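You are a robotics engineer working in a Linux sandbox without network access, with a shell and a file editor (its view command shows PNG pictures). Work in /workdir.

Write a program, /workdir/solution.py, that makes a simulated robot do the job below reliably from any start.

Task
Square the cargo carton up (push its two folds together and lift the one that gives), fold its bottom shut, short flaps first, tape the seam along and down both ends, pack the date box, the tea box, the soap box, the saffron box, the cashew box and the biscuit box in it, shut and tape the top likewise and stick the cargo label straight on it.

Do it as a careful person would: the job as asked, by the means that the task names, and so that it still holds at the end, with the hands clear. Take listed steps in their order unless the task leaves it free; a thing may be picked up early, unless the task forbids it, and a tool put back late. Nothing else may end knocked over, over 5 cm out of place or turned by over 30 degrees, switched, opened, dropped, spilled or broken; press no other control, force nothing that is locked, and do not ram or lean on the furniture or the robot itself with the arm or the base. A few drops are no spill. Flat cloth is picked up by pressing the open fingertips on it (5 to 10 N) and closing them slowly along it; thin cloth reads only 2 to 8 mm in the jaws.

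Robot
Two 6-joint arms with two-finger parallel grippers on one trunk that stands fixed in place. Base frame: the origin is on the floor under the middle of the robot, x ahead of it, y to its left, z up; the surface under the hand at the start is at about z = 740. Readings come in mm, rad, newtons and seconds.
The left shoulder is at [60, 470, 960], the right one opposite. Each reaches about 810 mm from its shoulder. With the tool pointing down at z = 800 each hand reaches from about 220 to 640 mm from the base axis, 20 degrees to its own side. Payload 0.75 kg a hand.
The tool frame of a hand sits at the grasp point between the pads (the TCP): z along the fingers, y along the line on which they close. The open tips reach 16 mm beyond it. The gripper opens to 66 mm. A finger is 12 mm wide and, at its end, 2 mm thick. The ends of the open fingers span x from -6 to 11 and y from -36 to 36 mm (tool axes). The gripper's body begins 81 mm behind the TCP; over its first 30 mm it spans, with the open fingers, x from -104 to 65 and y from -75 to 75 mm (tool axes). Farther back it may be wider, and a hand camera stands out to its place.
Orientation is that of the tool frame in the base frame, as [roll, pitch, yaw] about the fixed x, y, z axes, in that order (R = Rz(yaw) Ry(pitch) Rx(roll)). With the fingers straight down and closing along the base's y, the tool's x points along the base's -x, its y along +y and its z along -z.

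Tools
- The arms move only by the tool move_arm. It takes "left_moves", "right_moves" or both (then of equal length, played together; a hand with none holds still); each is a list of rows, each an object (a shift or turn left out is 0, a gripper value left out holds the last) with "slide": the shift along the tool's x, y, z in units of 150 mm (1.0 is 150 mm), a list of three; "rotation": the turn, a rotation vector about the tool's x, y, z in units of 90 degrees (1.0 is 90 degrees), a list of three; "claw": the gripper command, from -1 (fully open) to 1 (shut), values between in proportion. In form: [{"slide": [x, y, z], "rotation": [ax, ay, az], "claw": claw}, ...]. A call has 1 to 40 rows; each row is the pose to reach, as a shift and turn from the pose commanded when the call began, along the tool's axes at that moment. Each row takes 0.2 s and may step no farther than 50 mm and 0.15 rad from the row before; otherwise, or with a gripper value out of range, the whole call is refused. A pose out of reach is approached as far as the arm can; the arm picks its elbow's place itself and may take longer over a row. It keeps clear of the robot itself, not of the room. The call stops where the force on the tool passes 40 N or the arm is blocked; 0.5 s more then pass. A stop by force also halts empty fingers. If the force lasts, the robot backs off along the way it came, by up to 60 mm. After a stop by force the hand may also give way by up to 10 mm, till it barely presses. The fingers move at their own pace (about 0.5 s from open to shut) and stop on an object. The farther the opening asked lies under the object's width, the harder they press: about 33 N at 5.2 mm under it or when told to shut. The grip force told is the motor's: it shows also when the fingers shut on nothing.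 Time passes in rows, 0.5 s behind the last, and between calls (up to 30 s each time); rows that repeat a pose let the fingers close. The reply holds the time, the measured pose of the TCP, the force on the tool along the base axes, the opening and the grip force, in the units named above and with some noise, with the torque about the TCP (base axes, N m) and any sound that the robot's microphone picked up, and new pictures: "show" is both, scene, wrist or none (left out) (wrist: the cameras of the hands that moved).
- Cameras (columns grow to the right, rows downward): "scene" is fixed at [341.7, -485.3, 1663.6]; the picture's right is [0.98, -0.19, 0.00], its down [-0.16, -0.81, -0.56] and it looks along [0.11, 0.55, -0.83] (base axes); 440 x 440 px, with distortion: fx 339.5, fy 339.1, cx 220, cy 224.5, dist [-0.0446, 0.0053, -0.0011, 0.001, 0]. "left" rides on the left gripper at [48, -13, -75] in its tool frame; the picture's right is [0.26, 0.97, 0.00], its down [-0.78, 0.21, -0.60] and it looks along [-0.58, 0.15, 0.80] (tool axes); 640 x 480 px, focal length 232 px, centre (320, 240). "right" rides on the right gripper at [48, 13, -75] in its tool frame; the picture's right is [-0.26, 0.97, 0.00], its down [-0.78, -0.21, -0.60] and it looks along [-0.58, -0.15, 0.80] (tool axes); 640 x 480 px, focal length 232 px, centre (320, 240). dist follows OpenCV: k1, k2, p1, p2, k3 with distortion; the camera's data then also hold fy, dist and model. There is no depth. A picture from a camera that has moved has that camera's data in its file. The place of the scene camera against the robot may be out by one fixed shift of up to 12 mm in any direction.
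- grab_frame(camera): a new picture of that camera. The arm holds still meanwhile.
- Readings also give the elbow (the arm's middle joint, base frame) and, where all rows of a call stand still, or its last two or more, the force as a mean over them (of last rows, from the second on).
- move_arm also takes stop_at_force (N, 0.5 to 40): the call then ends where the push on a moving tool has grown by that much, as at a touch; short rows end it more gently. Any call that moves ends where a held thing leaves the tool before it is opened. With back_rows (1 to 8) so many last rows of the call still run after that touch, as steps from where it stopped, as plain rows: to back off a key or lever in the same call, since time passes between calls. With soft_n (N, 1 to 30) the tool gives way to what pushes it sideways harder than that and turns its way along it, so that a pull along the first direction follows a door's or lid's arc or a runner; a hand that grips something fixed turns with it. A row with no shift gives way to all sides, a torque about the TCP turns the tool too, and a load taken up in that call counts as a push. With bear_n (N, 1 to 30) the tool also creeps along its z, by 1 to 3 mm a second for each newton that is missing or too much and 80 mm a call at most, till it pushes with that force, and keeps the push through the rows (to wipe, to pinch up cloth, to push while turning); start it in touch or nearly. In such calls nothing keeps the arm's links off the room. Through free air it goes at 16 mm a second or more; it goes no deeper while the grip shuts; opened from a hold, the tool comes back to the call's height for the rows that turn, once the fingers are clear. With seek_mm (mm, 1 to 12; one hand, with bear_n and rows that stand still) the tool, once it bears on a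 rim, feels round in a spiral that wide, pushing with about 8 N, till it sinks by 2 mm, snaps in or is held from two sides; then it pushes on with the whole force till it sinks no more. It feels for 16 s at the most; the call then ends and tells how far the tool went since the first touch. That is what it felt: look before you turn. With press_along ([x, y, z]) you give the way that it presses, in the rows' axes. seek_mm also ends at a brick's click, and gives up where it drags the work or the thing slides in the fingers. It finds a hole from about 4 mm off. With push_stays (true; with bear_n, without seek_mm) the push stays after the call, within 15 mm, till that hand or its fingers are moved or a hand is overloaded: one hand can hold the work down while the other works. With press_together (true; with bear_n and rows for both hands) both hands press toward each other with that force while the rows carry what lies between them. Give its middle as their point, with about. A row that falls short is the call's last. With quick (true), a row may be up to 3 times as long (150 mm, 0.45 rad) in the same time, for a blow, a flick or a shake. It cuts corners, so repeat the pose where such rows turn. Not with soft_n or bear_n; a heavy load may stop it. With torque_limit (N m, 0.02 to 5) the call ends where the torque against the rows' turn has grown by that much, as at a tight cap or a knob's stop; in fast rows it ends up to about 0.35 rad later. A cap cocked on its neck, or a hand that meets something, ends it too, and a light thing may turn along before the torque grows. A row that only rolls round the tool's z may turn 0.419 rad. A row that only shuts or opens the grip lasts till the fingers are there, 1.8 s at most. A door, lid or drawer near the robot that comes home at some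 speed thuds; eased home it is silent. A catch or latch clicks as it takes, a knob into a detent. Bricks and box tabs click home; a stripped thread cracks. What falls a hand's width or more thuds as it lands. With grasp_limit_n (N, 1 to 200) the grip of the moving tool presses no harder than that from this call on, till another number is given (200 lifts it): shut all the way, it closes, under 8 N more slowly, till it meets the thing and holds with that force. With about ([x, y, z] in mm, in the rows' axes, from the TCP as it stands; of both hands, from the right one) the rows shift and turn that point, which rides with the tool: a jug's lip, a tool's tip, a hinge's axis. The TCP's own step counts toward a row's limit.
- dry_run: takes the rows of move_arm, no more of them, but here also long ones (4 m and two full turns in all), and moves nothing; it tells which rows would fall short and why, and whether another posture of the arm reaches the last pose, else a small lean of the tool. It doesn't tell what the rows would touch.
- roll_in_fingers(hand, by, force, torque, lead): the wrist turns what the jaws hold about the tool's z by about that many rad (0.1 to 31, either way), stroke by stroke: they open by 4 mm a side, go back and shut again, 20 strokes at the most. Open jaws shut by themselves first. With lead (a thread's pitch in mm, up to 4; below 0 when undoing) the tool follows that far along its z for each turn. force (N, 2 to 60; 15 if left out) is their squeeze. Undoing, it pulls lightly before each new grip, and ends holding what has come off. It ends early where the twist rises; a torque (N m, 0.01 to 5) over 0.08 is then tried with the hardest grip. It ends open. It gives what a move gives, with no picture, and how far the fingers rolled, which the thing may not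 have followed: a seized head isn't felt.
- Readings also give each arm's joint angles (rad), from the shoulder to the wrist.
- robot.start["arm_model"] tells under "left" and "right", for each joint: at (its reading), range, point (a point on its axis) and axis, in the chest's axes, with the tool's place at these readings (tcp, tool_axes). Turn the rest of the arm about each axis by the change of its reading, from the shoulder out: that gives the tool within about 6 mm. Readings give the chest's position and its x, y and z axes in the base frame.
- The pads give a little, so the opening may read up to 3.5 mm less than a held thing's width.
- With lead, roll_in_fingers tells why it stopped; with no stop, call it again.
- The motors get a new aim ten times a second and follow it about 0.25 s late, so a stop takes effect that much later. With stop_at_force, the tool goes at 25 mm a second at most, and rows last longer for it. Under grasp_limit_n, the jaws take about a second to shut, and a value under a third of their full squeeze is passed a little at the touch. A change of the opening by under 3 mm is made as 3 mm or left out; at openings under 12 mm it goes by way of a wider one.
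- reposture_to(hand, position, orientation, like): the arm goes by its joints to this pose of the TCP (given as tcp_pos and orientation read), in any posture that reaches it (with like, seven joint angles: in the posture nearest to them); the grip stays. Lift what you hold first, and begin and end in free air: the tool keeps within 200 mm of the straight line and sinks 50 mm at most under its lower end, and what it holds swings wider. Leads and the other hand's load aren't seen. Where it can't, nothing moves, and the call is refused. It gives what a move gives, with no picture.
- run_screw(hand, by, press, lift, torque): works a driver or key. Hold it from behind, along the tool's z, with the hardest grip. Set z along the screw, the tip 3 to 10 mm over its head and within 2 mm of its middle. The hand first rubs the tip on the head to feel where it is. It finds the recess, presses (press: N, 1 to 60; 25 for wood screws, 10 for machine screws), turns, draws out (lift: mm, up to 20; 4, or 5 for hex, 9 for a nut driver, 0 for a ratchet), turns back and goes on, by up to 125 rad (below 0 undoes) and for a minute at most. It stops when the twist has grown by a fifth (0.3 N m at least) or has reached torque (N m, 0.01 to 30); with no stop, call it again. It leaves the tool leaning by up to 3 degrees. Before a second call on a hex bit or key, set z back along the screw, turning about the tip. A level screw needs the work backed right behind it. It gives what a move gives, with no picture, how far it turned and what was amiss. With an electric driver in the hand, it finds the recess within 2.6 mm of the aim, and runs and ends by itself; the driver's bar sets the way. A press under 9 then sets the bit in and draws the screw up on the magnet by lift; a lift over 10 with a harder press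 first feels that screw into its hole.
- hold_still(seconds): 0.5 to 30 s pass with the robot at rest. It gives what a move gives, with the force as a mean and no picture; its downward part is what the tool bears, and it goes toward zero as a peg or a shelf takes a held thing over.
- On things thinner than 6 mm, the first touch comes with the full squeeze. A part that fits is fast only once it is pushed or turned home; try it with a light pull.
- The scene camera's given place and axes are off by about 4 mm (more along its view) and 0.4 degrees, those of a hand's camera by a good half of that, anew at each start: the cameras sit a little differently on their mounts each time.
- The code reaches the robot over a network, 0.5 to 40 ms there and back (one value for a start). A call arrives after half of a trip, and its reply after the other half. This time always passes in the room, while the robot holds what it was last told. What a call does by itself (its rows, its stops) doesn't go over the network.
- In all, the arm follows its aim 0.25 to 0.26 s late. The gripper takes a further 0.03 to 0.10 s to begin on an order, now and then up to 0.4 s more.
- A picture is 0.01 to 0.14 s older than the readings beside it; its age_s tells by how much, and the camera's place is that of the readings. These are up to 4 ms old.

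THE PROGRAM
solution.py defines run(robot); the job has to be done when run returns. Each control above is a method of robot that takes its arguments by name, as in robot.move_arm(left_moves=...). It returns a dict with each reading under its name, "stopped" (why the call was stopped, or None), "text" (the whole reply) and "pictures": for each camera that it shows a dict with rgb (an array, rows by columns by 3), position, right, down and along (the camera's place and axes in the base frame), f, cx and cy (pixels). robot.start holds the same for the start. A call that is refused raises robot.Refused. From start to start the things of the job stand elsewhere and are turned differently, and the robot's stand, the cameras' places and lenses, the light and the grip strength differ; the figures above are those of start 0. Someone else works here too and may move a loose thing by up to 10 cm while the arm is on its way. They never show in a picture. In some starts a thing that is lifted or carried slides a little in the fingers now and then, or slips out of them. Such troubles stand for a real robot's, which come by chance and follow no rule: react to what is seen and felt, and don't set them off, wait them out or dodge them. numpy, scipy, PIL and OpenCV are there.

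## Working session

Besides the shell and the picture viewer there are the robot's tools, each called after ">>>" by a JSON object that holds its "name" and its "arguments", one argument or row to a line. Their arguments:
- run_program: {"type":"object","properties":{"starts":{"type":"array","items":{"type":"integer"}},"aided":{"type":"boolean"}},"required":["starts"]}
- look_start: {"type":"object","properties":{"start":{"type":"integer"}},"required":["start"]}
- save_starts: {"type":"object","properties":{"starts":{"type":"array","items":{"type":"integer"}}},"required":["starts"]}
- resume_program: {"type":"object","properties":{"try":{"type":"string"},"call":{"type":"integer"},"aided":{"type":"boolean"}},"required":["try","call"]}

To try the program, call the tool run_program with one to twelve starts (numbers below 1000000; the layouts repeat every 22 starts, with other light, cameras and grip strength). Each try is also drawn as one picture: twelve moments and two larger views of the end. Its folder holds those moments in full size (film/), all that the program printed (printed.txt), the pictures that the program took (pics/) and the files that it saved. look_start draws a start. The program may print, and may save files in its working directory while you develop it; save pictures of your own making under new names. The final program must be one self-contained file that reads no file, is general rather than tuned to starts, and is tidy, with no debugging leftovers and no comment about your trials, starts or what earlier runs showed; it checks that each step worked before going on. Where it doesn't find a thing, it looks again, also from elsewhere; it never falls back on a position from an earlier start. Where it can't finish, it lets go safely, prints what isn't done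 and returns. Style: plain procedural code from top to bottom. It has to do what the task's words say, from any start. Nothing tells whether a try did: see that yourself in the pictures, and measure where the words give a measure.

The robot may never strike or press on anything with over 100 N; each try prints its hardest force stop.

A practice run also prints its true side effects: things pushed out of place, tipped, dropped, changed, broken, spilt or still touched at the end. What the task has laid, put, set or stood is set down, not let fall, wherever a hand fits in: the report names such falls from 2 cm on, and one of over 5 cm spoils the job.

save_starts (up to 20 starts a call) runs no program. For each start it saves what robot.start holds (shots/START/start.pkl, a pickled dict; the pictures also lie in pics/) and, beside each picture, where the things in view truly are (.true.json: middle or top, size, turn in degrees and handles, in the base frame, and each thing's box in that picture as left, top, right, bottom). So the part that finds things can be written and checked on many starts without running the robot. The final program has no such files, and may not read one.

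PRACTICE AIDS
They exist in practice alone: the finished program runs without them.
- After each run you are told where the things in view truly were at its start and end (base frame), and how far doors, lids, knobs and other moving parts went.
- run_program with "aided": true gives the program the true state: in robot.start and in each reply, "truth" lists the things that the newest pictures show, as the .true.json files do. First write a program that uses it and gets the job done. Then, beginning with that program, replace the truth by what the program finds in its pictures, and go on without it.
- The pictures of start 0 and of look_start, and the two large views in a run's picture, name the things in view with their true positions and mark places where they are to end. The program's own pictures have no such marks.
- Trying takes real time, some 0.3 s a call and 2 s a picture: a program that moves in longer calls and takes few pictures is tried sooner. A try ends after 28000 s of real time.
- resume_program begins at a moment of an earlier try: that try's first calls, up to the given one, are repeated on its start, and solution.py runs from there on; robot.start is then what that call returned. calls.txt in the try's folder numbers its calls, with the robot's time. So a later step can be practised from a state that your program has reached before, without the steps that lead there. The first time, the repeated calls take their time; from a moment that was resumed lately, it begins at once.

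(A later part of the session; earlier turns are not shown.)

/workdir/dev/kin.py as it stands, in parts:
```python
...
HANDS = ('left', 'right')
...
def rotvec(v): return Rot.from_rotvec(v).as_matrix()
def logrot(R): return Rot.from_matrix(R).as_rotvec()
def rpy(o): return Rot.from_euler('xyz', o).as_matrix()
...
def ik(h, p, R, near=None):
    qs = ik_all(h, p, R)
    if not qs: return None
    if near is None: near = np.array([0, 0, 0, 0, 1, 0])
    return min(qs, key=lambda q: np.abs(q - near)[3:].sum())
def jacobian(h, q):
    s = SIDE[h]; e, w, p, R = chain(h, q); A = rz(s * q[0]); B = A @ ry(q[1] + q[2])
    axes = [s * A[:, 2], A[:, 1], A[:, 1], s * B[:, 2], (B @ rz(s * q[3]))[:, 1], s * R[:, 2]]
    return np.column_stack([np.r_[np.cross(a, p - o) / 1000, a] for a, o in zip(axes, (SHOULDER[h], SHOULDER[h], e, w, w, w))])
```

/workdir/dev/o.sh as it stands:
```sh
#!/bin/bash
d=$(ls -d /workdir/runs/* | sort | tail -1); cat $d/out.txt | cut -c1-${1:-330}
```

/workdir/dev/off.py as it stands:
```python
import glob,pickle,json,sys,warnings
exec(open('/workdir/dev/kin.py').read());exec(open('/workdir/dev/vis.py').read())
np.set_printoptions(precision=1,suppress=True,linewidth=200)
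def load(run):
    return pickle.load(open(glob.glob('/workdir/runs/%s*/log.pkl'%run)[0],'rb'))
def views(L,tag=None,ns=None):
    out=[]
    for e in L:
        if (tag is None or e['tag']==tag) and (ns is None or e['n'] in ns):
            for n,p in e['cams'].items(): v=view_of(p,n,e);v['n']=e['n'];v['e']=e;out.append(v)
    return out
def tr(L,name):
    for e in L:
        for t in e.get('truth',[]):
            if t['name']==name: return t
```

```bash
cd /workdir/dev; ./o.sh 200 | head -30; python3 up.py - 4 scene,left 310,20,920 300
```

```text
116 (134, 4, 38, -2, -10) lag [ 0. -7.  0.] roller [137.  -0.   3.] phi 38 lean -0 F [-3.  3. -3.] gap 21.7 handle [1. 4. 2.] ([348.0, -108.0, 876.0], -33.0, 90) bbf90 lbf90 fbf90 ltf-0
117 (134, -6, 38, -7, -6) lag [ 0. -7.  0.] roller [135.  -3. -10.] phi 38 lean -0 F [ 7. -3. -2.] gap 21.7 handle [-0.  4.  3.] ([348.0, -108.0, 876.0], -33.0, 90) bbf90 lbf90 fbf90 ltf-0
118 (134, -40, 38, -7, -6) lag [ 0. -5.  0.] roller [134.   0. -50.] phi 38 lean -1 F [ 9. -6. -4.] gap 22.0 handle [-2.  4.  3.] ([348.0, -108.0, 876.0], -33.0, 90) bbf90 lbf90 fbf90 ltf-0
119 (134, -52, 38, -7, -6) lag [ 0. -5.  8.] roller [134.   0. -51.] phi 38 lean -1 F [ 8. -6. -3.] gap 22.0 handle [-1.  4.  2.] ([348.0, -108.0, 876.0], -33.0, 90) bbf90 lbf90 fbf90 ltf-0
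120 g !! None ['heard: snap']
120 (134.0, -52, 46, -7, -4) lag [ 0. -5.  8.] roller [132.  -2. -49.] phi 45 lean -1 F [ 8. -6. -4.] gap 22.0 handle [-2.  4.  2.] ([348.0, -108.0, 876.0], -33.0, 90) bbf90 lbf90 fbf90 ltf-0
121 (137.5, -52, 54, -7, -4) lag [ 0. -5.  8.] roller [135.  -2. -47.] phi 53 lean -1 F [ 7. -7. -3.] gap 22.0 handle [-3.  3.  2.] ([348.0, -108.0, 876.0], -33.0, 90) bbf90 lbf90 fbf90 ltf-0
122 (141.5, -52, 62, -7, -4) lag [ 0. -5.  8.] roller [137.  -3. -43.] phi 62 lean -0 F [ 7. -5. -1.] gap 22.0 handle [-3.  3.  3.] ([348.0, -108.0, 876.0], -33.0, 90) bbf90 lbf90 fbf90 ltf-0
123 (145.5, -52, 70, -7, -4) lag [ 0. -5.  8.] roller [143.  -5. -40.] phi 70 lean 0 F [ 7. -4.  1.] gap 22.0 handle [-3.  3.  2.] ([348.0, -108.0, 876.0], -33.0, 90) bbf90 lbf90 fbf90 ltf-0
124 (160, -70, 75, 0, 0) lag [ 0. -5.  8.] roller [170.  -6. -56.] phi 74 lean 1 F [ 4. -6. -2.] gap 22.0 handle [-3.  2.  1.] ([348.0, -108.0, 876.0], -33.0, 90) bbf90 lbf90 fbf90 ltf-0
125 (180, -70, 80, 0, 0) lag [ 0. -5.  8.] roller [185.  -6. -59.] phi 79 lean 1 F [ 4. -5. -3.] gap 22.0 handle [-3.  2.  1.] ([348.0, -108.0, 876.0], -33.0, 90) bbf90 lbf90 fbf90 ltf-0
126 (180, -20, 80, 0, 0) lag [ 0. -5.  8.] roller [185.  -2.  -5.] phi 80 lean 1 F [-2.  3. -7.] gap 21.7 handle [-3.  3.  1.] ([348.0, -108.0, 876.0], -33.0, 90) bbf90 lbf90 fbf90 ltf-0
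no peek [ 566.   -17.7 1058.5]
/workdir/runs/063_start18 12 (1500, 900)
```

View /workdir/v.png

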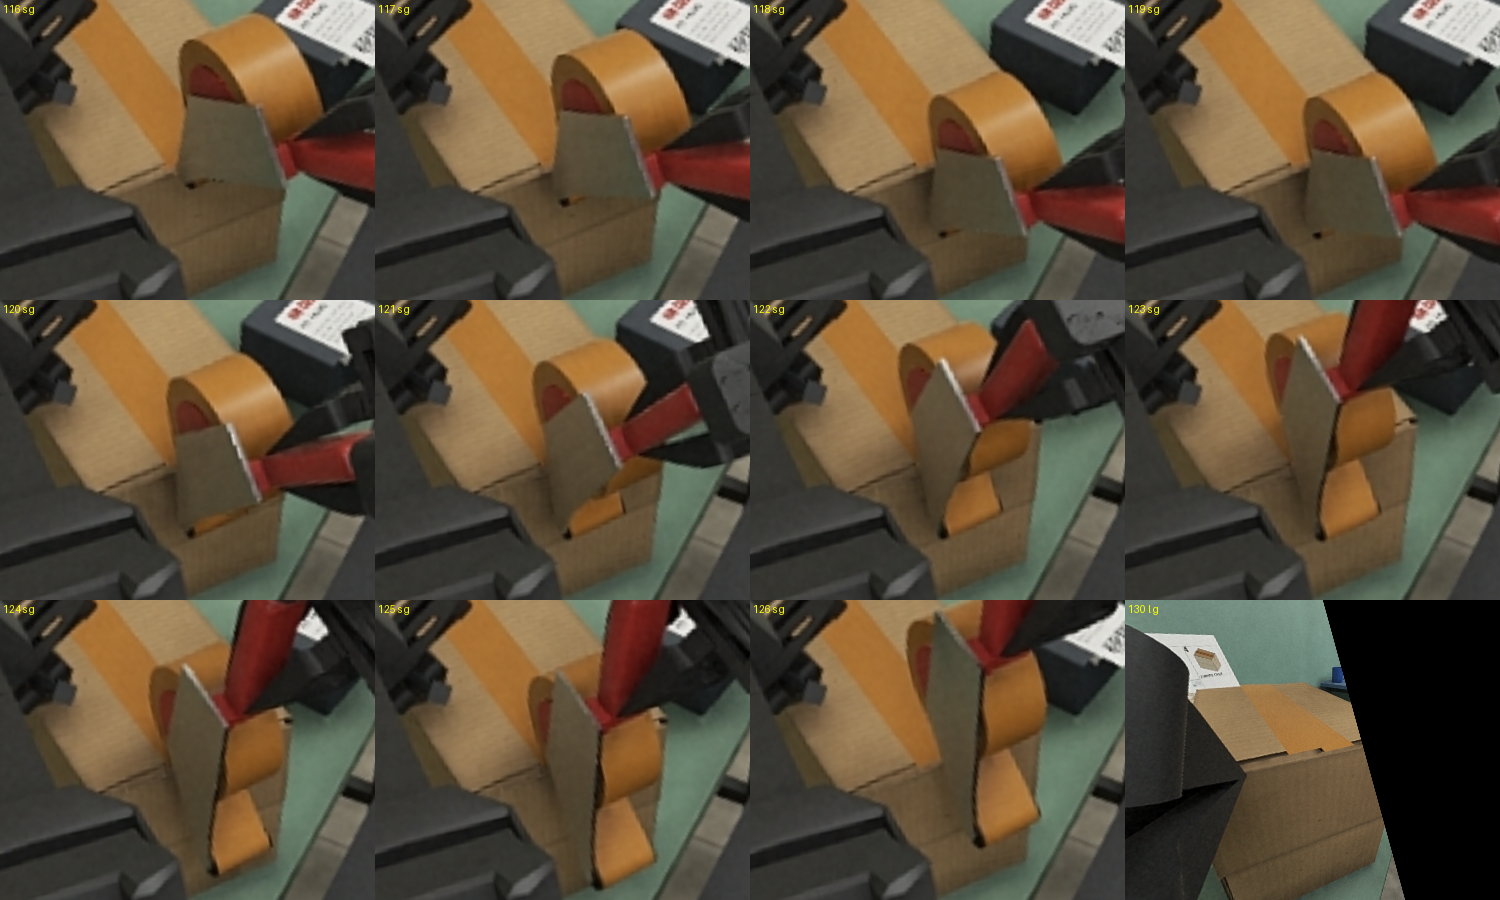

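```bash
cd /workdir; cut -c1-190 runs/061*/out.txt; cut -c1-190 runs/060*/out.txt | tail -32
```

```text
carton [398.9 -37.8 876. ] -213.0 2.3
108 (120, 12, 42, 3, -7) lag [0. 0. 0.] roller [136.   7.   8.] phi 42 lean 1 F [-5.  6. -7.] gap 21.7 handle [1. 5. 1.] None bbf90 lbf90 fbf90 ltf-0
109 (120, 12, 42, 3, -7) lag [-13.  -6.   0.] roller [134.  -0.   9.] phi 42 lean 2 F [ 4. -3. -0.] gap 21.7 handle [1. 4. 1.] None bbf90 lbf90 fbf90 ltf-0
110 g !! None ['heard: snap, rip']
110 (120, 12, 42, 3, -7) lag [-24.  -6.   0.] roller [135.  -2.   6.] phi 42 lean 3 F [ 9. -6.  2.] gap 21.7 handle [-0.  4.  2.] None bbf90 lbf90 fbf90 ltf-0
111 (139, 8, 40, 3, 0) lag [-36.  -4.   0.] roller [124.  -4.  16.] phi 40 lean 3 F [-1.  1. -4.] gap 21.7 handle [-1.  3.  2.] None bbf90 lbf90 fbf90 ltf-0
112 (139, 8, 40, 3, 0) lag [-24.  -1.  -7.] roller [129.  -0.  14.] phi 40 lean 3 F [-5.  5. -6.] gap 21.7 handle [-1.  4.  2.] None bbf90 lbf90 fbf90 ltf-0
113 (139, 8, 40, 3, 0) lag [-16.  -1. -11.] roller [135.   1.   9.] phi 40 lean 2 F [-5.  6. -6.] gap 21.7 handle [-1.  4.  3.] None bbf90 lbf90 fbf90 ltf-0
114 (138, -14, 38, 0, -3) lag [-13.  -2. -12.] roller [137.  -1. -16.] phi 39 lean 2 F [ 2. -2. -3.] gap 21.7 handle [-1.  5.  3.] None bbf90 lbf90 fbf90 ltf-0
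115 g !! None ['heard: rip']
115 (135.5, -20, 38, -6, -3) lag [-13.  -1. -10.] roller [132.   1. -22.] phi 39 lean 1 F [ 7. -3. -3.] gap 22.0 handle [-2.  4.  3.] None bbf90 lbf90 fbf90 ltf-0
116 g !! None ['heard: rip']
116 (135.5, -65, 38, -6, -3) lag [-13.  -2.  -8.] roller [132.  -0. -63.] phi 39 lean 1 F [ 4. -1. -3.] gap 22.0 handle [-2.  4.  3.] None bbf90 lbf90 fbf90 ltf-0
118 (136.0, -65, 48, -6, 0) lag [-13.  -2. -10.] roller [137.  -2. -66.] phi 48 lean 2 F [12. -5. -1.] gap 22.0 handle [-2.  2.  3.] None bbf90 lbf90 fbf90 ltf-0
120 (140.0, -65, 56, -6, 0) lag [-13.  -2. -10.] roller [146.  -4. -63.] phi 56 lean 2 F [10. -3.  0.] gap 22.0 handle [-3.  0.  3.] None bbf90 lbf90 fbf90 ltf-0
122 (144.0, -65, 64, -6, 0) lag [-13.  -2. -10.] roller [153.  -6. -58.] phi 65 lean 3 F [10. -4.  2.] gap 22.4 handle [-3.  0.  3.] None bbf90 lbf90 fbf90 ltf-0
124 (175, -60, 64, 0, 0) lag [-13.  -2. -10.] roller [163.  -1. -57.] phi 64 lean 1 F [-3.  5. -5.] gap 22.0 handle [-3.  2.  1.] None bbf90 lbf90 fbf90 ltf-0
125 (175, 0, 74, 0, 0) lag [-13.  -2. -10.] roller [167.   2. -13.] phi 73 lean 0 F [-0.  0. -5.] gap 22.0 handle [-3.  1.  2.] None bbf90 lbf90 fbf90 ltf-0
127  !! None ['heard: snap']
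carton [398.8 -37.7 876. ] -214.0 1.9
95 far roller [-168.    0.   -5.] phi 77 lean -0 F [-1.  0. -6.] gap 21.7 handle [-1. -1.  1.] None lbf89 fbf53 bbf53 rbf89 ltf-0
96 held |l [310  20 941] d[-5  2  1] F[-5  5 32] g66 |r [ 531 -129 1119] d[1 0 2] F[ 1  1 -5] g22 | bbf90 fbf90 lbf90 ltf-0 bw92 lw88 (array([ 345, -112,  876]), -33.0, 90)
97 (-150, -55, 80) roller [-155.   -5.  -49.] phi 79 lean 1 F [-2. -7. -3.] gap 21.7 handle [-1. -1.  1.] ([345.0, -112.0, 876.0], -33.0, 90) lbf90 fbf90 bbf90 ltf-0
99 (-135.5, 0, 76, 6) roller [-130.    3.   -4.] phi 76 lean -0 F [-4.  0. -7.] gap 21.7 handle [ 0. -0.  1.] ([345.0, -112.0, 876.0], -33.0, 90) lbf90 fbf90 bbf90 ltf-0
100 g !! None ['heard: rip']
100 (-110, 12, 74, 0, -7) roller [-110.    0.   15.] phi 74 lean 1 F [-2. -6.  3.] gap 21.7 handle [-0. -0.  1.] ([345.0, -112.0, 876.0], -33.0, 90) lbf90 fbf90 bbf90 ltf-0
101 g !! None ['heard: rip, rip, rip']
101 (15, 12, 80, 0, -7) roller [10.  2. 15.] phi 79 lean 0 F [-1. -4.  2.] gap 21.7 handle [1. 1. 1.] ([345.0, -112.0, 876.0], -33.0, 90) lbf90 fbf90 bbf90 ltf-0
carton [397.1 -40.2 876. ] 147.0 2.3
105 g !! None ['heard: rip, rip, rip']
105 (105, 12, 45, 0, -7) roller [109.   7.  12.] phi 45 lean -0 F [-4.  5. -5.] gap 21.7 handle [0. 4. 1.] ([348.0, -108.0, 876.0], -33.0, 90) bbf90 rbf90 lbf90 fbf90
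106 side |l [425  23 942] d[ 2  1 -1] F[ 3 -2 21] g0 |r [ 208   72 1100] d[-7 -3  0] F[ 1 -5 -6] g22 | bbf90 fbf90 lbf90 rbf90 bw92 lw88 rw88 None
107 (135.5, 0, 36, -5, 0) roller [119.   1.  15.] phi 36 lean -1 F [-5.  6. -6.] gap 21.7 handle [1. 4. 0.] None bbf90 lbf90 rbf90 fbf90
109 g !! None ['heard: rip']
109 (135.5, -30, 36, -6, 0) roller [111.  -6.   1.] phi 33 lean 0 F [ 6. -6.  6.] gap 22.4 handle [ 4.  4. -3.] None bbf90 lbf90 rbf90 fbf90
111 (135.5, -65, 36, -6, 0) roller [109. -14.  -8.] phi 32 lean 2 F [ 5. -4. 13.] gap 24.1 handle [ 5.  3. -4.] None bbf90 lbf90 rbf90 fbf90
113 (136.0, -65, 48, -6, 0) roller [111. -17.  -5.] phi 44 lean 4 F [ 5. -2. 14.] gap 24.1 handle [ 6.  3. -3.] None bbf90 lbf90 rbf90 fbf90
115 (140.0, -65, 56, -6, 0) roller [110. -20.  -2.] phi 51 lean 5 F [ 3. -1. 18.] gap 24.5 handle [ 7.  2. -3.] None bbf90 lbf90 rbf90 fbf90
117 g !! None ['heard: rip']
117 (144.0, -65, 64, -6, 0) roller [112. -24.   2.] phi 60 lean 6 F [ 2.  0. 20.] gap 24.8 handle [ 7.  1. -2.] None bbf90 lbf90 rbf90 fbf90
119 g !! None ['heard: rip']
119 (175, 0, 74) roller [180.   4.  -2.] phi 73 lean 0 F [ 0. -1. -6.] gap 21.7 handle [-3.  4.  2.] None bbf90 lbf90 rbf90 fbf90
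```

View /workdir/runs/063_start18/film.png

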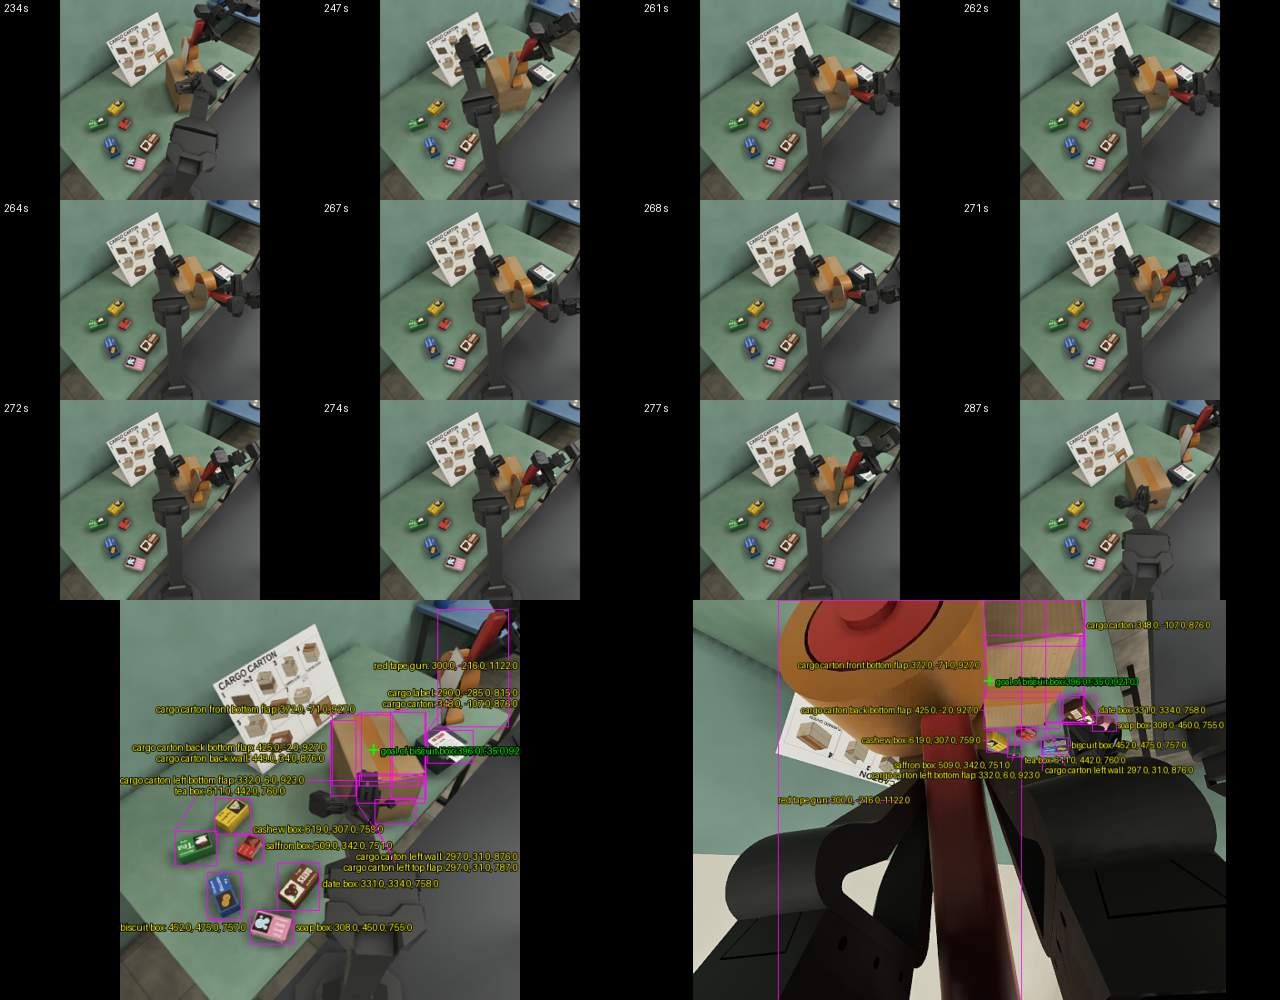

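```bash
cd /workdir/dev; cat > fr.py <<'E'
exec(open('/workdir/dev/off.py').read())
import os
rows={h:[] for h in HANDS}
runs=sorted(glob.glob('/workdir/runs/*/log.pkl'))
for f in runs:
    if int(f.split('/')[-2][:3])>12: continue
    L=pickle.load(open(f,'rb')); print(f,len(L),set(e['tag'] for e in L), 'cmd' in L[0])
E
python3 fr.py; ls /workdir/runs | head -20; python3 - <<'E'
import pickle,glob
L=pickle.load(open(glob.glob('/workdir/runs/063*/log.pkl')[0],'rb'))
print(L[0]['text'])
print({k:v for k,v in L[0].items() if k not in('cams','text','truth','cal','cmd','aim')})
E
```

```text
/workdir/runs/004_start0/log.pkl 38 {'', 'cal', 'gun', 'hand'} True
/workdir/runs/005_start0/log.pkl 35 {'', 'cal', 'start'} True
/workdir/runs/005_start18/log.pkl 38 {'', 'cal', 'start'} True
/workdir/runs/006_start0/log.pkl 20 {'', 'hand', 'sq', 'start'} True
/workdir/runs/007_start0/log.pkl 15 {'', 'sq', 'start'} True
/workdir/runs/008_start0/log.pkl 20 {'', 'sq', 'start'} True
/workdir/runs/009_start0/log.pkl 15 {'', 'sq', 'start'} True
/workdir/runs/010_start0/log.pkl 73 {'', 'start'} True
/workdir/runs/011_start0/log.pkl 15 {'', 'sq', 'start'} True
/workdir/runs/012_start0/log.pkl 5 {''} True
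002_start1
003_start0
004_start0
005_start0
005_start18
006_start0
007_start0
008_start0
009_start0
010_start0
011_start0
012_start0
013_start0
014_start18
015_start18
016_start18
017_start18
018_start18
019_start18
020_start18
clock: 262.2
left_tcp_pos: [435.4, 23.8, 957.0]
left_orientation: [-2.464, 0.194, 2.824]
left_wrist_force: [2.1, -1.0, 21.5]
left_moment: [-0.05, 0.08, -0.01]
left_finger_gap: 0.0
left_finger_force: 25.4
left_joint angles: [0.689, 0.557, 0.0, 1.26, 0.681, 0.998, 0.017]
left_elbow: [222.1, 337.1, 1183.2]
right_tcp_pos: [158.9, 117.4, 1082.7]
right_orientation: [-2.087, 0.373, -1.543]
right_wrist_force: [0.7, -4.2, -2.9]
right_moment: [0.03, 0.21, -0.05]
right_finger_gap: 21.7
right_finger_force: 32.8
right_joint angles: [1.705, 0.791, 0.0, 0.627, -1.084, 1.557, 0.241]
right_elbow: [26.0, -217.1, 1129.1]
right joints allow a turn about the tool's z of: [2.793, -3.316]
chest position: [-0.4, 0.1, 959.9]
chest axes: [[1.0, 0.0, 0.0002], [0.0, 1.0, 0.0], [-0.0002, 0.0, 1.0]]
{'stopped': None, 'clock': 262.2, 'left_tcp_pos': [435.4, 23.8, 957.0], 'left_orientation': [-2.464, 0.194, 2.824], 'left_wrist_force': [2.1, -1.0, 21.5], 'left_moment': [-0.05, 0.08, -0.01], 'left_finger_gap': 0.0, 'left_finger_force': 25.4, 'left_joint angles': [0.689, 0.557, 0.0, 1.26, 0.681, 0.998, 0.017], 'left_elbow': [222.1, 337.1, 1183.2], 'right_tcp_pos': [158.9, 117.4, 1082.7], 'right_orientation': [-2.087, 0.373, -1.543], 'right_wrist_force': [0.7, -4.2, -2.9], 'right_moment': [0.03, 0.21, -0.05], 'right_finger_gap': 21.7, 'right_finger_force': 32.8, 'right_joint angles': [1.705, 0.791, 0.0, 0.627, -1.084, 1.557, 0.241], 'right_elbow': [26.0, -217.1, 1129.1], "right joints allow a turn about the tool's z of": [2.793, -3.316], 'chest position': [-0.4, 0.1, 959.9], 'chest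 axes': [[1.0, 0.0, 0.0002], [0.0, 1.0, 0.0], [-0.0002, 0.0, 1.0]], 'q': {'left': array([ 0.72551323,  0.56693796,  1.25809993,  0.58285094,  1.01508979,
       -0.01293151]), 'right': array([ 1.66371974,  0.80075351,  0.59813275, -1.04308651,  1.59794823,
        0.24384766])}, 'v': {'left': array([0., 0., 0., 0., 0., 0.]), 'right': array([ 0.01117529, -0.01991255,  0.00140752, -0.01026985, -0.00243599,
        0.00200571])}, 'n': 116, 'tag': 'g', 'gun': {'R': array([[ 5.82122970e-01,  1.22464680e-16,  8.13100761e-01],
       [ 7.12895032e-17, -1.00000000e+00,  9.95761244e-17],
       [ 8.13100761e-01,  0.00000000e+00, -5.82122970e-01]]), 'p': array([109.12113232,  35.        , 156.33841535])}, 'load': {'right': (array([ 51.149877  , -10.        ,  54.85152762]), 4.0)}}
```

```bash
cd /workdir/dev; cat > fr.py <<'E'
exec(open('/workdir/dev/off.py').read())
np.set_printoptions(precision=2,suppress=True,linewidth=200)
for run in ('005_start0','005_start18'):
  L=load(run)
  for h in HANDS:
    prev=None; print(run,h)
    for e in L:
        if h+'_tcp_pos' not in e: continue
        q=np.delete(e[h+'_joint angles'],2); c=e['cmd'][h]
        if prev is not None and np.abs(q-prev).max()>0.05:
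            qc=ik(h,c[0],c[1],q)
            if qc is not None:
                tau=jacobian(h,q).T@np.r_[e[h+'_wrist_force'],e[h+'_moment']]
                print(np.degrees(q).round().astype(int),'dq',np.degrees(q-prev).round().astype(int),'err',np.degrees(qc-q)*np.sign(q-prev),'tau',-tau*np.sign(q-prev))
        prev=q
E
python3 fr.py
```

```text
005_start0 left
[ -2 -21 122   0  78  -2] dq [ -8 -17  30   0 -14  -8] err [-0.02  0.26  0.61 -0.29  0.31  0.09] tau [ 0.09  0.    0.59 -0.06 -0.36  0.02]
[  1   8 113  61  61 -83] dq [  4  29 -10  60 -17 -81] err [ 0.33  0.58  0.58  0.73 -0.17  0.64] tau [-0.47  0.23  0.49  0.08  0.49  0.01]
[ 17  -5 120  51  50 -55] dq [ 16 -13   6  -9 -11  29] err [ 0.26  0.59  0.43 -0.28  0.33  0.5 ] tau [ 0.76  0.28  0.89  0.07 -0.72  0.02]
[ 72  20  67 -25  83 -68] dq [ 55  25 -52 -76  34 -14] err [-0.13  0.07  1.02 -0.54 -0.02  0.46] tau [ 0.89 -0.41  1.3  -0.03 -0.92  0.04]
[  8  40  51  48 100 114] dq [-65  20 -16  73  17 182] err [ 0.11 -0.28 -0.59  0.45 -0.27 -0.02] tau [ 1.25 -0.16  1.19  0.19 -1.25  0.  ]
[ 78  -8 120 138 -49 139] dq [  71  -48   69   90 -150   25] err [ 0.09  0.94 -0.15  1.46 -0.02 -0.32] tau [0.05 0.01 0.87 0.34 0.46 0.09]
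[ 56 -32 130  22  21 -43] dq [ -22  -24   10 -116   70 -182] err [ 0.79  0.51  0.01 -1.98  0.05  1.6 ] tau [ 0.17 -0.1   0.99  0.06  0.46 -0.03]
[ 51 -38 133  -6  38 -89] dq [ -6  -6   3 -28  17 -46] err [ 0.9   0.04 -0.3  -1.58  0.15  1.26] tau [ 0.07 -0.15  0.91  0.01  0.53  0.02]
[ 70  37  43 -28  99 162] dq [ 19  75 -90 -22  61 251] err [ 0.1  -0.4   0.3  -0.54 -0.11  0.51] tau [ 0.35 -0.73  1.36  0.24 -1.11  0.02]
[ 43 -11  99   4  60  -2] dq [ -28  -48   55   32  -39 -163] err [0.65 0.77 0.24 1.12 0.32 1.08] tau [ 0.31  0.09  1.2  -0.2  -0.83  0.06]
[ 47 -18 127  -7  32  32] dq [  4  -7  28 -11 -28  34] err [ 0.09  0.8   0.54 -1.03  0.58 -0.11] tau [ 0.19 -0.45  1.04 -0.1  -0.4   0.01]
[ 13  15  73  33  89 -37] dq [-34  33 -54  40  57 -69] err [0.15 0.28 0.49 0.89 0.11 0.35] tau [ 0.48 -0.64  1.45  0.25 -0.86  0.05]
[ 69  23  78 -28  68  43] dq [ 56   9   5 -61 -21  81] err [-0.09 -0.18  0.18 -0.2   0.76  0.57] tau [ 0.24  0.45  0.4  -0.18 -0.1   0.02]
[  8  34  45  40 102 140] dq [-62  11 -32  68  34  97] err [ 0.13 -0.35 -0.77  0.68 -0.55  0.02] tau [ 0.92 -0.22  1.15  0.05 -1.22  0.04]
[  8  12 111  58  58   5] dq [   0  -22   65   18  -43 -136] err [-0.02  0.98  0.35  0.19  0.07  0.28] tau [-0.45  0.16  0.76 -0.18 -0.54  0.02]
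[  29   54   27   30   93 -155] dq [  22   42  -84  -28   35 -160] err [ 0.25 -0.75 -1.36 -0.56 -1.08  0.98] tau [-0.63 -0.42  0.94  0.07 -1.11  0.06]
[ -2 -21 123   0  78  -3] dq [-31 -75  96 -29 -15 152] err [0.21 0.26 0.49 0.4  0.14 0.59] tau [-0.1  -0.14  0.9  -0.03 -0.41  0.03]
005_start0 right
[ -3 -21 124   1  78  -3] dq [-68 -63  77   1 -15 -68] err [-0.71  0.38 -0.48 -1.32 -0.37 -0.99] tau [ 0.02 -0.04  0.93 -0.07 -0.49  0.03]
[  64    1  133  -95   20 -100] dq [ 67  22   9 -97 -57 -97] err [ 0.26  0.86  0.01 -0.78 -0.01  1.47] tau [ 0.04  0.73  0.87 -0.06  0.13  0.06]
[  12   19   88 -133  -77 -144] dq [-52  19 -45 -37 -98 -43] err [-0.38  0.45  1.18  1.19  0.12 -0.5 ] tau [ 0.03  0.52  0.64 -0.13 -0.69  0.04]
[   9  -34  121 -141  -69   78] dq [ -3 -54  33  -8   9 222] err [-1.68 -0.38 -0.63  1.79  0.73  2.27] tau [-0.25 -0.13  0.7   0.1  -0.34  0.03]
[  33   54   29 -162  -90  154] dq [ 24  88 -92 -21 -21  76] err [ 0.22 -0.04 -0.05  0.81 -0.34  0.37] tau [-0.12 -1.07  1.58 -0.09 -1.47  0.05]
[  23    0  129 -106  -37   68] dq [-10 -53 100  56  53 -86] err [ 0.11  0.68  0.07 -1.16  0.85 -1.18] tau [-0.72 -0.08  1.08 -0.26 -0.53  0.02]
[ 62  10  85 -13  60  67] dq [ 39  10 -44  94  97  -1] err [ 0.23  0.83  0.85 -0.15  0.3  -0.11] tau [ 0.47 -0.09  1.    0.06 -0.7   0.04]
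[  14   21   72   45   85 -170] dq [ -49   10  -12   58   25 -237] err [-0.37  0.55  1.3  -0.74  0.02 -0.27] tau [ 0.65 -0.31  1.12  0.24 -0.79  0.03]
[ -1 -35 135  51  64 -44] dq [-14 -56  63   6 -21 126] err [-1.33  0.24 -0.28 -1.38  1.26  1.85] tau [-0.25 -0.18  0.74 -0.07 -0.33  0.09]
[  84    7   95  -40   69 -134] dq [ 84  43 -41 -91   5 -89] err [-0.19  1.    1.18 -0.2   0.03  1.14] tau [ 0.29 -0.26  1.14  0.34 -0.66  0.07]
[ 73   2 130 -85  32  -2] dq [-11  -5  36 -45 -37 132] err [ 0.17 -0.05 -0.09 -0.37 -0.08 -0.14] tau [ 0.37  0.11  0.76 -0.17 -0.26  0.03]
[  83   17  110  -66   50 -108] dq [  10   15  -20   20   18 -106] err [ 0.12  0.78  0.6   0.2  -0.21  0.77] tau [ 0.38 -0.34  0.92 -0.29 -0.32  0.02]
[   4   30   65 -126  -89  -63] dq [ -79   12  -45  -61 -140   46] err [-0.42  0.23  1.38  1.21  0.22  0.86] tau [ 0.72 -0.59  1.15 -0.34 -0.74  0.  ]
[ 75  16 107 -58  46  18] dq [ 71 -14  41  69 135  80] err [-0.07  0.44 -0.34  0.71  0.33 -0.67] tau [-0.31  0.68  0.4   0.08  0.56  0.02]
[ 30  -2 136 -95 -26 -59] dq [-44 -18  30 -37 -72 -77] err [ 0.13  0.33  0.06  1.64 -0.39 -0.62] tau [-0.27  0.07  0.64  0.15  0.25  0.04]
[ -3 -21 124   1  78  -4] dq [-34 -19 -12  96 104  55] err [-0.94  0.2   1.28 -1.09  0.66  1.8 ] tau [0.05 0.42 0.39 0.01 0.1  0.05]
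005_start18 left
[ -2 -21 123   0  78  -2] dq [-23 -14  14   0  -1 -23] err [ 0.21  0.6   0.49 -0.17  0.2   0.27] tau [ 0.12 -0.11  1.06 -0.12 -0.58 -0.  ]
[  2  10 110  59  69 -88] dq [  4  31 -12  58  -9 -86] err [0.28 0.46 0.62 0.51 0.27 0.38] tau [-0.07 -0.03  1.07  0.47  0.61  0.04]
[ 17  -2 117  52  58 -63] dq [ 16 -12   6  -6 -11  25] err [ 0.27  0.94  0.65 -0.07  0.58  0.43] tau [ 0.48 -0.32  1.11  0.25 -0.48  0.04]
[ 70  20  65 -15  84 -72] dq [ 53  22 -51 -67  26  -9] err [-0.11 -0.05  0.63 -0.17 -0.23  0.23] tau [-0.2  -0.46  1.28  0.26 -0.87  0.  ]
[  7  45  44  52 108 113] dq [-63  25 -21  67  24 184] err [ 0.07 -0.57 -0.8   0.04 -0.53 -0.11] tau [ 0.99 -0.61  1.31  0.36 -1.3   0.04]
[ 76 -12 124 149 -42 117] dq [  69  -58   79   96 -150    4] err [ 0.07  0.79  0.01  1.56  0.16 -0.45] tau [0.07 0.22 0.83 0.28 0.54 0.08]
[  50  -35  131 -116  -41   75] dq [ -26  -23    8 -264    1  -42] err [ 0.37  0.24  0.21 -0.31  0.06  0.09] tau [-0.24  0.35  0.51  0.21 -0.36  0.09]
[  45  -40  133 -168  -41   67] dq [ -6  -5   2 -52   0  -8] err [ 0.17 -0.01  0.09  0.38  0.28 -0.04] tau [-0.01 -0.25  0.72  0.07 -0.28  0.02]
[  42  -11   98 -169  -63  164] dq [ -3  29 -35  -1 -22  97] err [ 0.69  0.29  0.83 -0.47 -0.07  0.28] tau [ 0.28 -0.38  1.27  0.01 -0.7   0.04]
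[  44  -15  121 -170  -39 -128] dq [   2   -4   23   -1   24 -292] err [ 0.24  0.55  0.25 -0.53  0.26  0.47] tau [ 0.38 -0.08  1.05 -0.05 -0.58  0.02]
[  45  -16  125 -171  -35 -172] dq [  1  -1   4   0   3 -44] err [ 0.04  0.53  0.26 -0.57  0.44  0.4 ] tau [-0.03  0.12  0.7   0.08 -0.38  0.04]
[  19   11   80 -148  -85   83] dq [-26  27 -45  22 -50 255] err [ 0.32  0.19  0.41  0.57 -0.15  0.31] tau [ 0.19 -0.48  1.64  0.48 -1.03  0.05]
[  14   17   70 -144  -95  134] dq [ -5   6 -10   5 -10  51] err [ 0.24 -0.09 -0.1   0.3  -0.36  0.03] tau [ 0.93 -0.08  1.09  0.04 -0.87  0.02]
[ 68  25  75 -19  66  25] dq [  54    8    5  125  161 -109] err [-0.09 -0.05  0.45  0.83  0.06  0.49] tau [-0.43  0.39  0.37 -0.07  0.15  0.02]
[  6  40  37  45 110 137] dq [-62  15 -38  64  44 112] err [-0.04 -0.53 -0.7  -0.13 -0.46 -0.09] tau [ 0.83 -1.06  1.47  0.3  -1.29 -0.01]
[  8  16 105  55  69  -1] dq [   1  -23   67   10  -42 -138] err [0.3  1.26 0.88 0.24 0.62 0.37] tau [ 0.51  0.18  0.85 -0.21 -0.64  0.  ]
[ 72   6 122 -64  29 -58] dq [  64  -10   17 -119  -39  -58] err [ 0.08  1.07  0.14 -1.2   0.78  1.54] tau [-0.09  0.14  1.04 -0.16 -0.35  0.03]
[  15    7  103 -131  -72  -58] dq [ -57    1  -18  -68 -101    0] err [ 0.03  0.07  0.39  0.13  0.1  -0.15] tau [ 0.19  0.01  1.02 -0.35 -0.62 -0.  ]
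[ -3 -21 123   0  78  -3] dq [-17 -28  19 132 150  55] err [-0.14  0.38  0.32 -0.17  0.37  1.11] tau [ 0.3  -0.21  1.19 -0.23  0.68  0.03]
005_start18 right
[ -3 -21 123   1  78  -4] dq [-68 -60  80   1 -21 -68] err [-0.71  0.49 -0.31 -1.38 -0.26 -1.34] tau [-0.03  0.11  0.93 -0.05 -0.62  0.03]
[   9  -33  121   39   74 -106] dq [  12  -12   -3   37   -4 -102] err [ 2.11 -0.1   1.46 -1.44  0.71 -1.57] tau [-0.07  0.34  0.6   0.16  0.19  0.05]
[  23    1  126   64   44 -110] dq [ 14  34   5  26 -30  -4] err [ 0.6   0.37  0.08 -0.92  0.93 -0.97] tau [ 0.15  0.65  0.86 -0.26 -0.09  0.04]
[60  7 92 -5 58 95] dq [ 38   6 -33 -69  14 205] err [0.44 1.08 1.46 0.52 0.71 0.59] tau [ 0.17 -0.39  1.45 -0.02 -0.84  0.01]
[  1 -33 133  48  67 -45] dq [ -59  -40   41   53    8 -140] err [-0.99  0.23 -0.32 -1.25 -0.73 -1.48] tau [-0.12 -0.04  0.72 -0.26  0.39 -0.  ]
[  83    9   90  -33   75 -133] dq [ 82  42 -44 -81   8 -88] err [-0.12  0.94  1.25 -0.08  0.32  0.79] tau [-0.05 -0.4   0.9   0.29 -0.49  0.01]
[ 72   1 129 -70  27 -22] dq [-12  -9  40 -37 -47 111] err [ 0.53  0.19  0.24 -0.6   0.48 -0.54] tau [-0.31  0.26  0.58 -0.1  -0.08 -0.02]
[  83   17  107  -52   52 -116] dq [ 11  16 -22  17  24 -94] err [0.25 0.85 0.97 0.65 0.13 1.18] tau [ 0.75 -0.63  1.44 -0.33 -0.61  0.05]
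[   4   35   56 -127  -99  -65] dq [ -79   18  -51  -75 -151   50] err [-0.36  0.05  1.04  1.34  0.24  0.67] tau [ 0.29 -0.51  1.22 -0.45 -1.05  0.07]
[ 73  16 103 -44  47   3] dq [ 69 -19  47  83 146  69] err [ 0.08  0.4   0.12  0.58  0.39 -0.08] tau [-0.02  0.2   1.09  0.34  0.67  0.09]
[  26   -1  133 -113  -39  -56] dq [-47 -17  30 -69 -85 -59] err [ 0.25  0.55  0.11  1.81 -0.17 -0.69] tau [-0.34  0.25  0.63  0.22  0.42  0.1 ]
[ 69   0 114 -35  42 -88] dq [ 43   1 -19  78  81 -33] err [0.12 0.12 1.17 0.86 0.55 0.87] tau [-0.28 -0.48  0.8  -0.18 -0.2  -0.01]
[ 76   5 112 -49  46 -48] dq [  7   6  -2 -13   4  40] err [ 0.17  0.91  1.11 -0.18  0.17 -0.09] tau [ 0.52  0.27  0.84  0.06 -0.63  0.03]
[  12   50   56 -127 -102  -63] dq [ -64   44  -57  -78 -148  -15] err [-0.1   0.1   0.82  1.21  0.02 -0.24] tau [ 1.   -0.02  0.94 -0.12 -0.99 -0.02]
[  13   41   73 -134  -93 -160] dq [  1  -8  17  -7   9 -97] err [0.28 1.54 0.4  0.73 0.39 0.11] tau [ 0.78  0.47  0.8   0.11 -0.91  0.03]
[ -1 -11 116 -18  52 -28] dq [-14 -53  43 116 145 132] err [-0.55  0.89 -0.09 -1.79  0.85  1.79] tau [0.16 0.38 0.54 0.06 0.53 0.07]
[ -3 -21 123   1  78  -4] dq [-2 -9  8 19 26 23] err [-0.59  0.6  -0.19 -0.97  0.49  1.8 ] tau [ 0.07 -0.21  1.2   0.03  0.65  0.07]
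```

```bash
cd /workdir/dev; cat > fr.py <<'E'
exec(open('/workdir/dev/off.py').read())
np.set_printoptions(precision=2,suppress=True,linewidth=200)
for run in ('005_start0','005_start18'):
  L=load(run)
  for h in HANDS:
    prev=None; D=[]
    p0,R0=np.array(L[0][h+'_tcp_pos']),rpy(L[0][h+'_orientation'])
    for e in L:
        if h+'_tcp_pos' not in e: continue
        q=np.delete(e[h+'_joint angles'],2); c=e['cmd'][h]
        qr=ik(h,e[h+'_tcp_pos'],rpy(e[h+'_orientation']),q)
        if prev is not None and np.abs(q-prev).max()>0.05: D.append((qr,c,np.sign(q-prev),np.abs(q-prev)>0.05,q,e['stopped']))
        prev=q
    def res(x,full=False):
        out=[]
        for qr,c,s,m,q,st in D:
            Q=rotvec(x[3:6]); qc=ik(h,p0+x[:3]+Q@(c[0]-p0),Q@c[1],qr)
            if qc is None: qc=qr
            out.append(np.degrees(qc-qr)*s if full else (np.degrees(qc-qr)-x[6:12]*s-x[12:18])*m)
        return np.array(out) if full else np.r_[np.concatenate(out),x[12:18]*0.3]
    r=least_squares(res,np.zeros(18),loss='soft_l1',f_scale=0.2)
    print(run,h,'start',p0,np.degrees(logrot(np.diag([-1,1,-1.])@R0.T)),'fit',r.x[:3],np.degrees(r.x[3:6]),'fric',r.x[6:12],'bias',r.x[12:],'rms',np.sqrt((res(r.x)[:-6].reshape(-1,6)**2).mean(0)))
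    print('read-vs-joints',np.degrees(np.array([d[0]-d[4] for d in D])).std(0),[d[5] for d in D if d[5]])
    if run=='005_start18': print(np.hstack([np.degrees([d[4] for d in D]).round(),np.array([d[2] for d in D]),res(r.x,True)]))
E
python3 fr.py
```

```text
005_start0 left start [ 393.4  436.  1068.8] [-0.21 -1.09  0.09] fit [0.63 0.46 6.05] [ 0.15 -1.03  0.04] fric [0.2  0.3  0.49 0.35 0.18 0.4 ] bias [-0.   -0.61 -0.56 -0.08 -0.08  0.14] rms [0.1  0.26 0.2  0.22 0.21 0.21]
read-vs-joints [0.04 0.07 0.08 0.06 0.09 0.07] []
005_start0 right start [285.4  22.7 948.5] [ 1.18 -0.63 -0.44] fit [ 1.04  1.95 11.53] [ 1.33 -0.48 -0.05] fric [0.05 0.32 0.49 0.16 0.15 0.35] bias [ 0.   -0.39 -0.71  0.09  0.01  0.07] rms [0.1  0.29 0.18 0.19 0.19 0.36]
read-vs-joints [0.05 0.06 0.05 0.13 0.06 0.13] []
005_start18 left start [ 355.4  359.6 1004.7] [-0.38 -0.97 -0.03] fit [ 1.72 -0.38  4.49] [-0.29 -0.88 -0.21] fric [0.19 0.32 0.51 0.25 0.15 0.35] bias [-0.   -0.7  -0.42  0.12  0.01 -0.13] rms [0.13 0.3  0.15 0.2  0.22 0.24]
read-vs-joints [0.04 0.04 0.06 0.07 0.08 0.07] []
[[  -2.    -21.    123.      0.     78.     -2.     -1.     -1.      1.      1.     -1.     -1.      0.39    0.89    0.18    0.13    0.33    0.84]
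 [   2.     10.    110.     59.     69.    -88.      1.      1.     -1.      1.     -1.     -1.      0.25    0.09    1.21    0.63   -0.07    0.5 ]
 [  17.     -2.    117.     52.     58.    -63.      1.     -1.      1.     -1.     -1.      1.      0.26    1.31    0.12   -0.03    0.23    0.22]
 [  70.     20.     65.    -15.     84.    -72.      1.      1.     -1.     -1.      1.     -1.      0.19   -0.51    0.68    0.65   -0.35    0.22]
 [   7.     45.     44.     52.    108.    113.     -1.      1.     -1.      1.      1.      1.      0.01   -0.49    0.91    0.38   -0.08    0.35]
 [  76.    -12.    124.    149.    -42.    117.      1.     -1.      1.      1.     -1.      1.      0.26    1.15   -0.02    0.41    0.27    0.05]
 [  50.    -35.    131.   -116.    -41.     75.     -1.     -1.      1.     -1.      1.     -1.      0.24    0.68    0.08    0.02    0.11    0.44]
 [  45.    -40.    133.   -168.    -41.     67.     -1.     -1.      1.     -1.      1.     -1.      0.11    0.47    0.08    0.6     0.52    0.24]
 [  42.    -11.     98.   -169.    -63.    164.     -1.      1.     -1.     -1.     -1.      1.      0.48   -0.2     1.06   -0.11   -0.04    0.18]
 [  44.    -15.    121.   -170.    -39.   -128.      1.     -1.      1.     -1.      1.     -1.      0.35    1.05    0.04   -0.04    0.38    0.54]
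 [  45.    -16.    125.   -171.    -35.   -172.      1.     -1.      1.     -1.      1.     -1.      0.13    0.96    0.02   -0.1     0.5     0.41]
 [  19.     11.     80.   -148.    -85.     83.     -1.      1.     -1.      1.     -1.      1.      0.28   -0.29    0.9     0.51   -0.01    0.18]
 [  14.     17.     70.   -144.    -95.    134.     -1.      1.     -1.      1.     -1.      1.      0.24   -0.42    0.73    0.42   -0.11   -0.13]
 [  68.     25.     75.    -19.     66.     25.      1.      1.      1.      1.      1.     -1.      0.13   -0.54    0.4     0.17    0.08    0.44]
 [   6.     40.     37.     45.    110.    137.     -1.      1.     -1.      1.      1.      1.     -0.05   -0.41    1.1     0.28    0.17    0.37]
 [   8.     16.    105.     55.     69.     -1.      1.     -1.      1.      1.     -1.     -1.      0.31    1.67    0.2     0.31    0.21    0.49]
 [  72.      6.    122.    -64.     29.    -58.      1.     -1.      1.     -1.     -1.     -1.      0.      1.48    0.07   -0.12    0.64    1.24]
 [  15.      7.    103.   -131.    -72.    -58.     -1.      1.     -1.     -1.     -1.     -1.      0.05   -0.36    0.89    0.12    0.29    0.08]
 [  -3.    -21.    123.      0.     78.     -3.     -1.     -1.      1.      1.      1.      1.      0.16    0.59   -0.11    0.22    0.23    0.47]]
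005_start18 right start [287.    5.9 994.5] [ 1.3  -0.68 -0.39] fit [-0.74 -0.35  9.29] [ 1.16 -0.52  0.09] fric [0.33 0.4  0.55 0.26 0.22 0.35] bias [-0.   -0.62 -0.36 -0.08 -0.09  0.05] rms [0.12 0.3  0.11 0.18 0.14 0.18]
read-vs-joints [0.06 0.05 0.07 0.07 0.08 0.08] []
[[  -3.    -21.    123.      1.     78.     -4.     -1.     -1.      1.      1.     -1.     -1.      0.42    0.84    0.04   -0.2     0.13    0.2 ]
 [   9.    -33.    121.     39.     74.   -106.      1.     -1.     -1.      1.     -1.     -1.      0.49    0.59    0.99    0.26    0.08    0.16]
 [  23.      1.    126.     64.     44.   -110.      1.      1.      1.      1.     -1.     -1.      0.4    -0.23    0.28    0.32    0.46    0.1 ]
 [  60.      7.     92.     -5.     58.     95.      1.      1.     -1.     -1.      1.      1.      0.35   -0.18    1.04    0.31    0.2     0.43]
 [   1.    -33.    133.     48.     67.    -45.     -1.     -1.      1.      1.      1.     -1.      0.37    0.61    0.04    0.26    0.13    0.16]
 [  83.      9.     90.    -33.     75.   -133.      1.      1.     -1.     -1.      1.     -1.      0.2    -0.16    1.      0.41    0.1     0.44]
 [  72.      1.    129.    -70.     27.    -22.     -1.     -1.      1.     -1.     -1.      1.      0.49    1.13    0.39    0.5     0.64    0.47]
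 [  83.     17.    107.    -52.     52.   -116.      1.      1.     -1.      1.      1.     -1.      0.38   -0.14    0.76   -0.08   -0.01    0.51]
 [   4.     35.     56.   -127.    -99.    -65.     -1.      1.     -1.     -1.     -1.      1.      0.06   -0.41    0.85    0.29    0.43    0.04]
 [  73.     16.    103.    -44.     47.      3.      1.     -1.      1.      1.      1.      1.      0.26    1.37    0.16    0.09    0.34    0.33]
 [  26.     -1.    133.   -113.    -39.    -56.     -1.     -1.      1.     -1.     -1.     -1.      0.4     1.1     0.19    0.39    0.3     0.55]
 [  69.     -0.    114.    -35.     42.    -88.      1.      1.     -1.      1.      1.     -1.      0.29   -0.89    0.82    0.31    0.09    0.31]
 [  76.      5.    112.    -49.     46.    -48.      1.      1.     -1.     -1.      1.      1.      0.31   -0.15    0.86    0.5     0.05    0.52]
 [  12.     50.     56.   -127.   -102.    -63.     -1.      1.     -1.     -1.     -1.     -1.      0.03   -0.34    0.95    0.25    0.22    0.18]
 [  13.     41.     73.   -134.    -93.   -160.      1.     -1.      1.     -1.      1.     -1.      0.21    1.94    0.4    -0.18    0.16    0.71]
 [  -1.    -11.    116.    -18.     52.    -28.     -1.     -1.      1.      1.      1.      1.      0.36    1.18    0.14   -0.05    0.13    0.39]
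 [  -3.    -21.    123.      1.     78.     -4.     -1.     -1.      1.      1.      1.      1.      0.42    0.85    0.11    0.19    0.1     0.46]]
```

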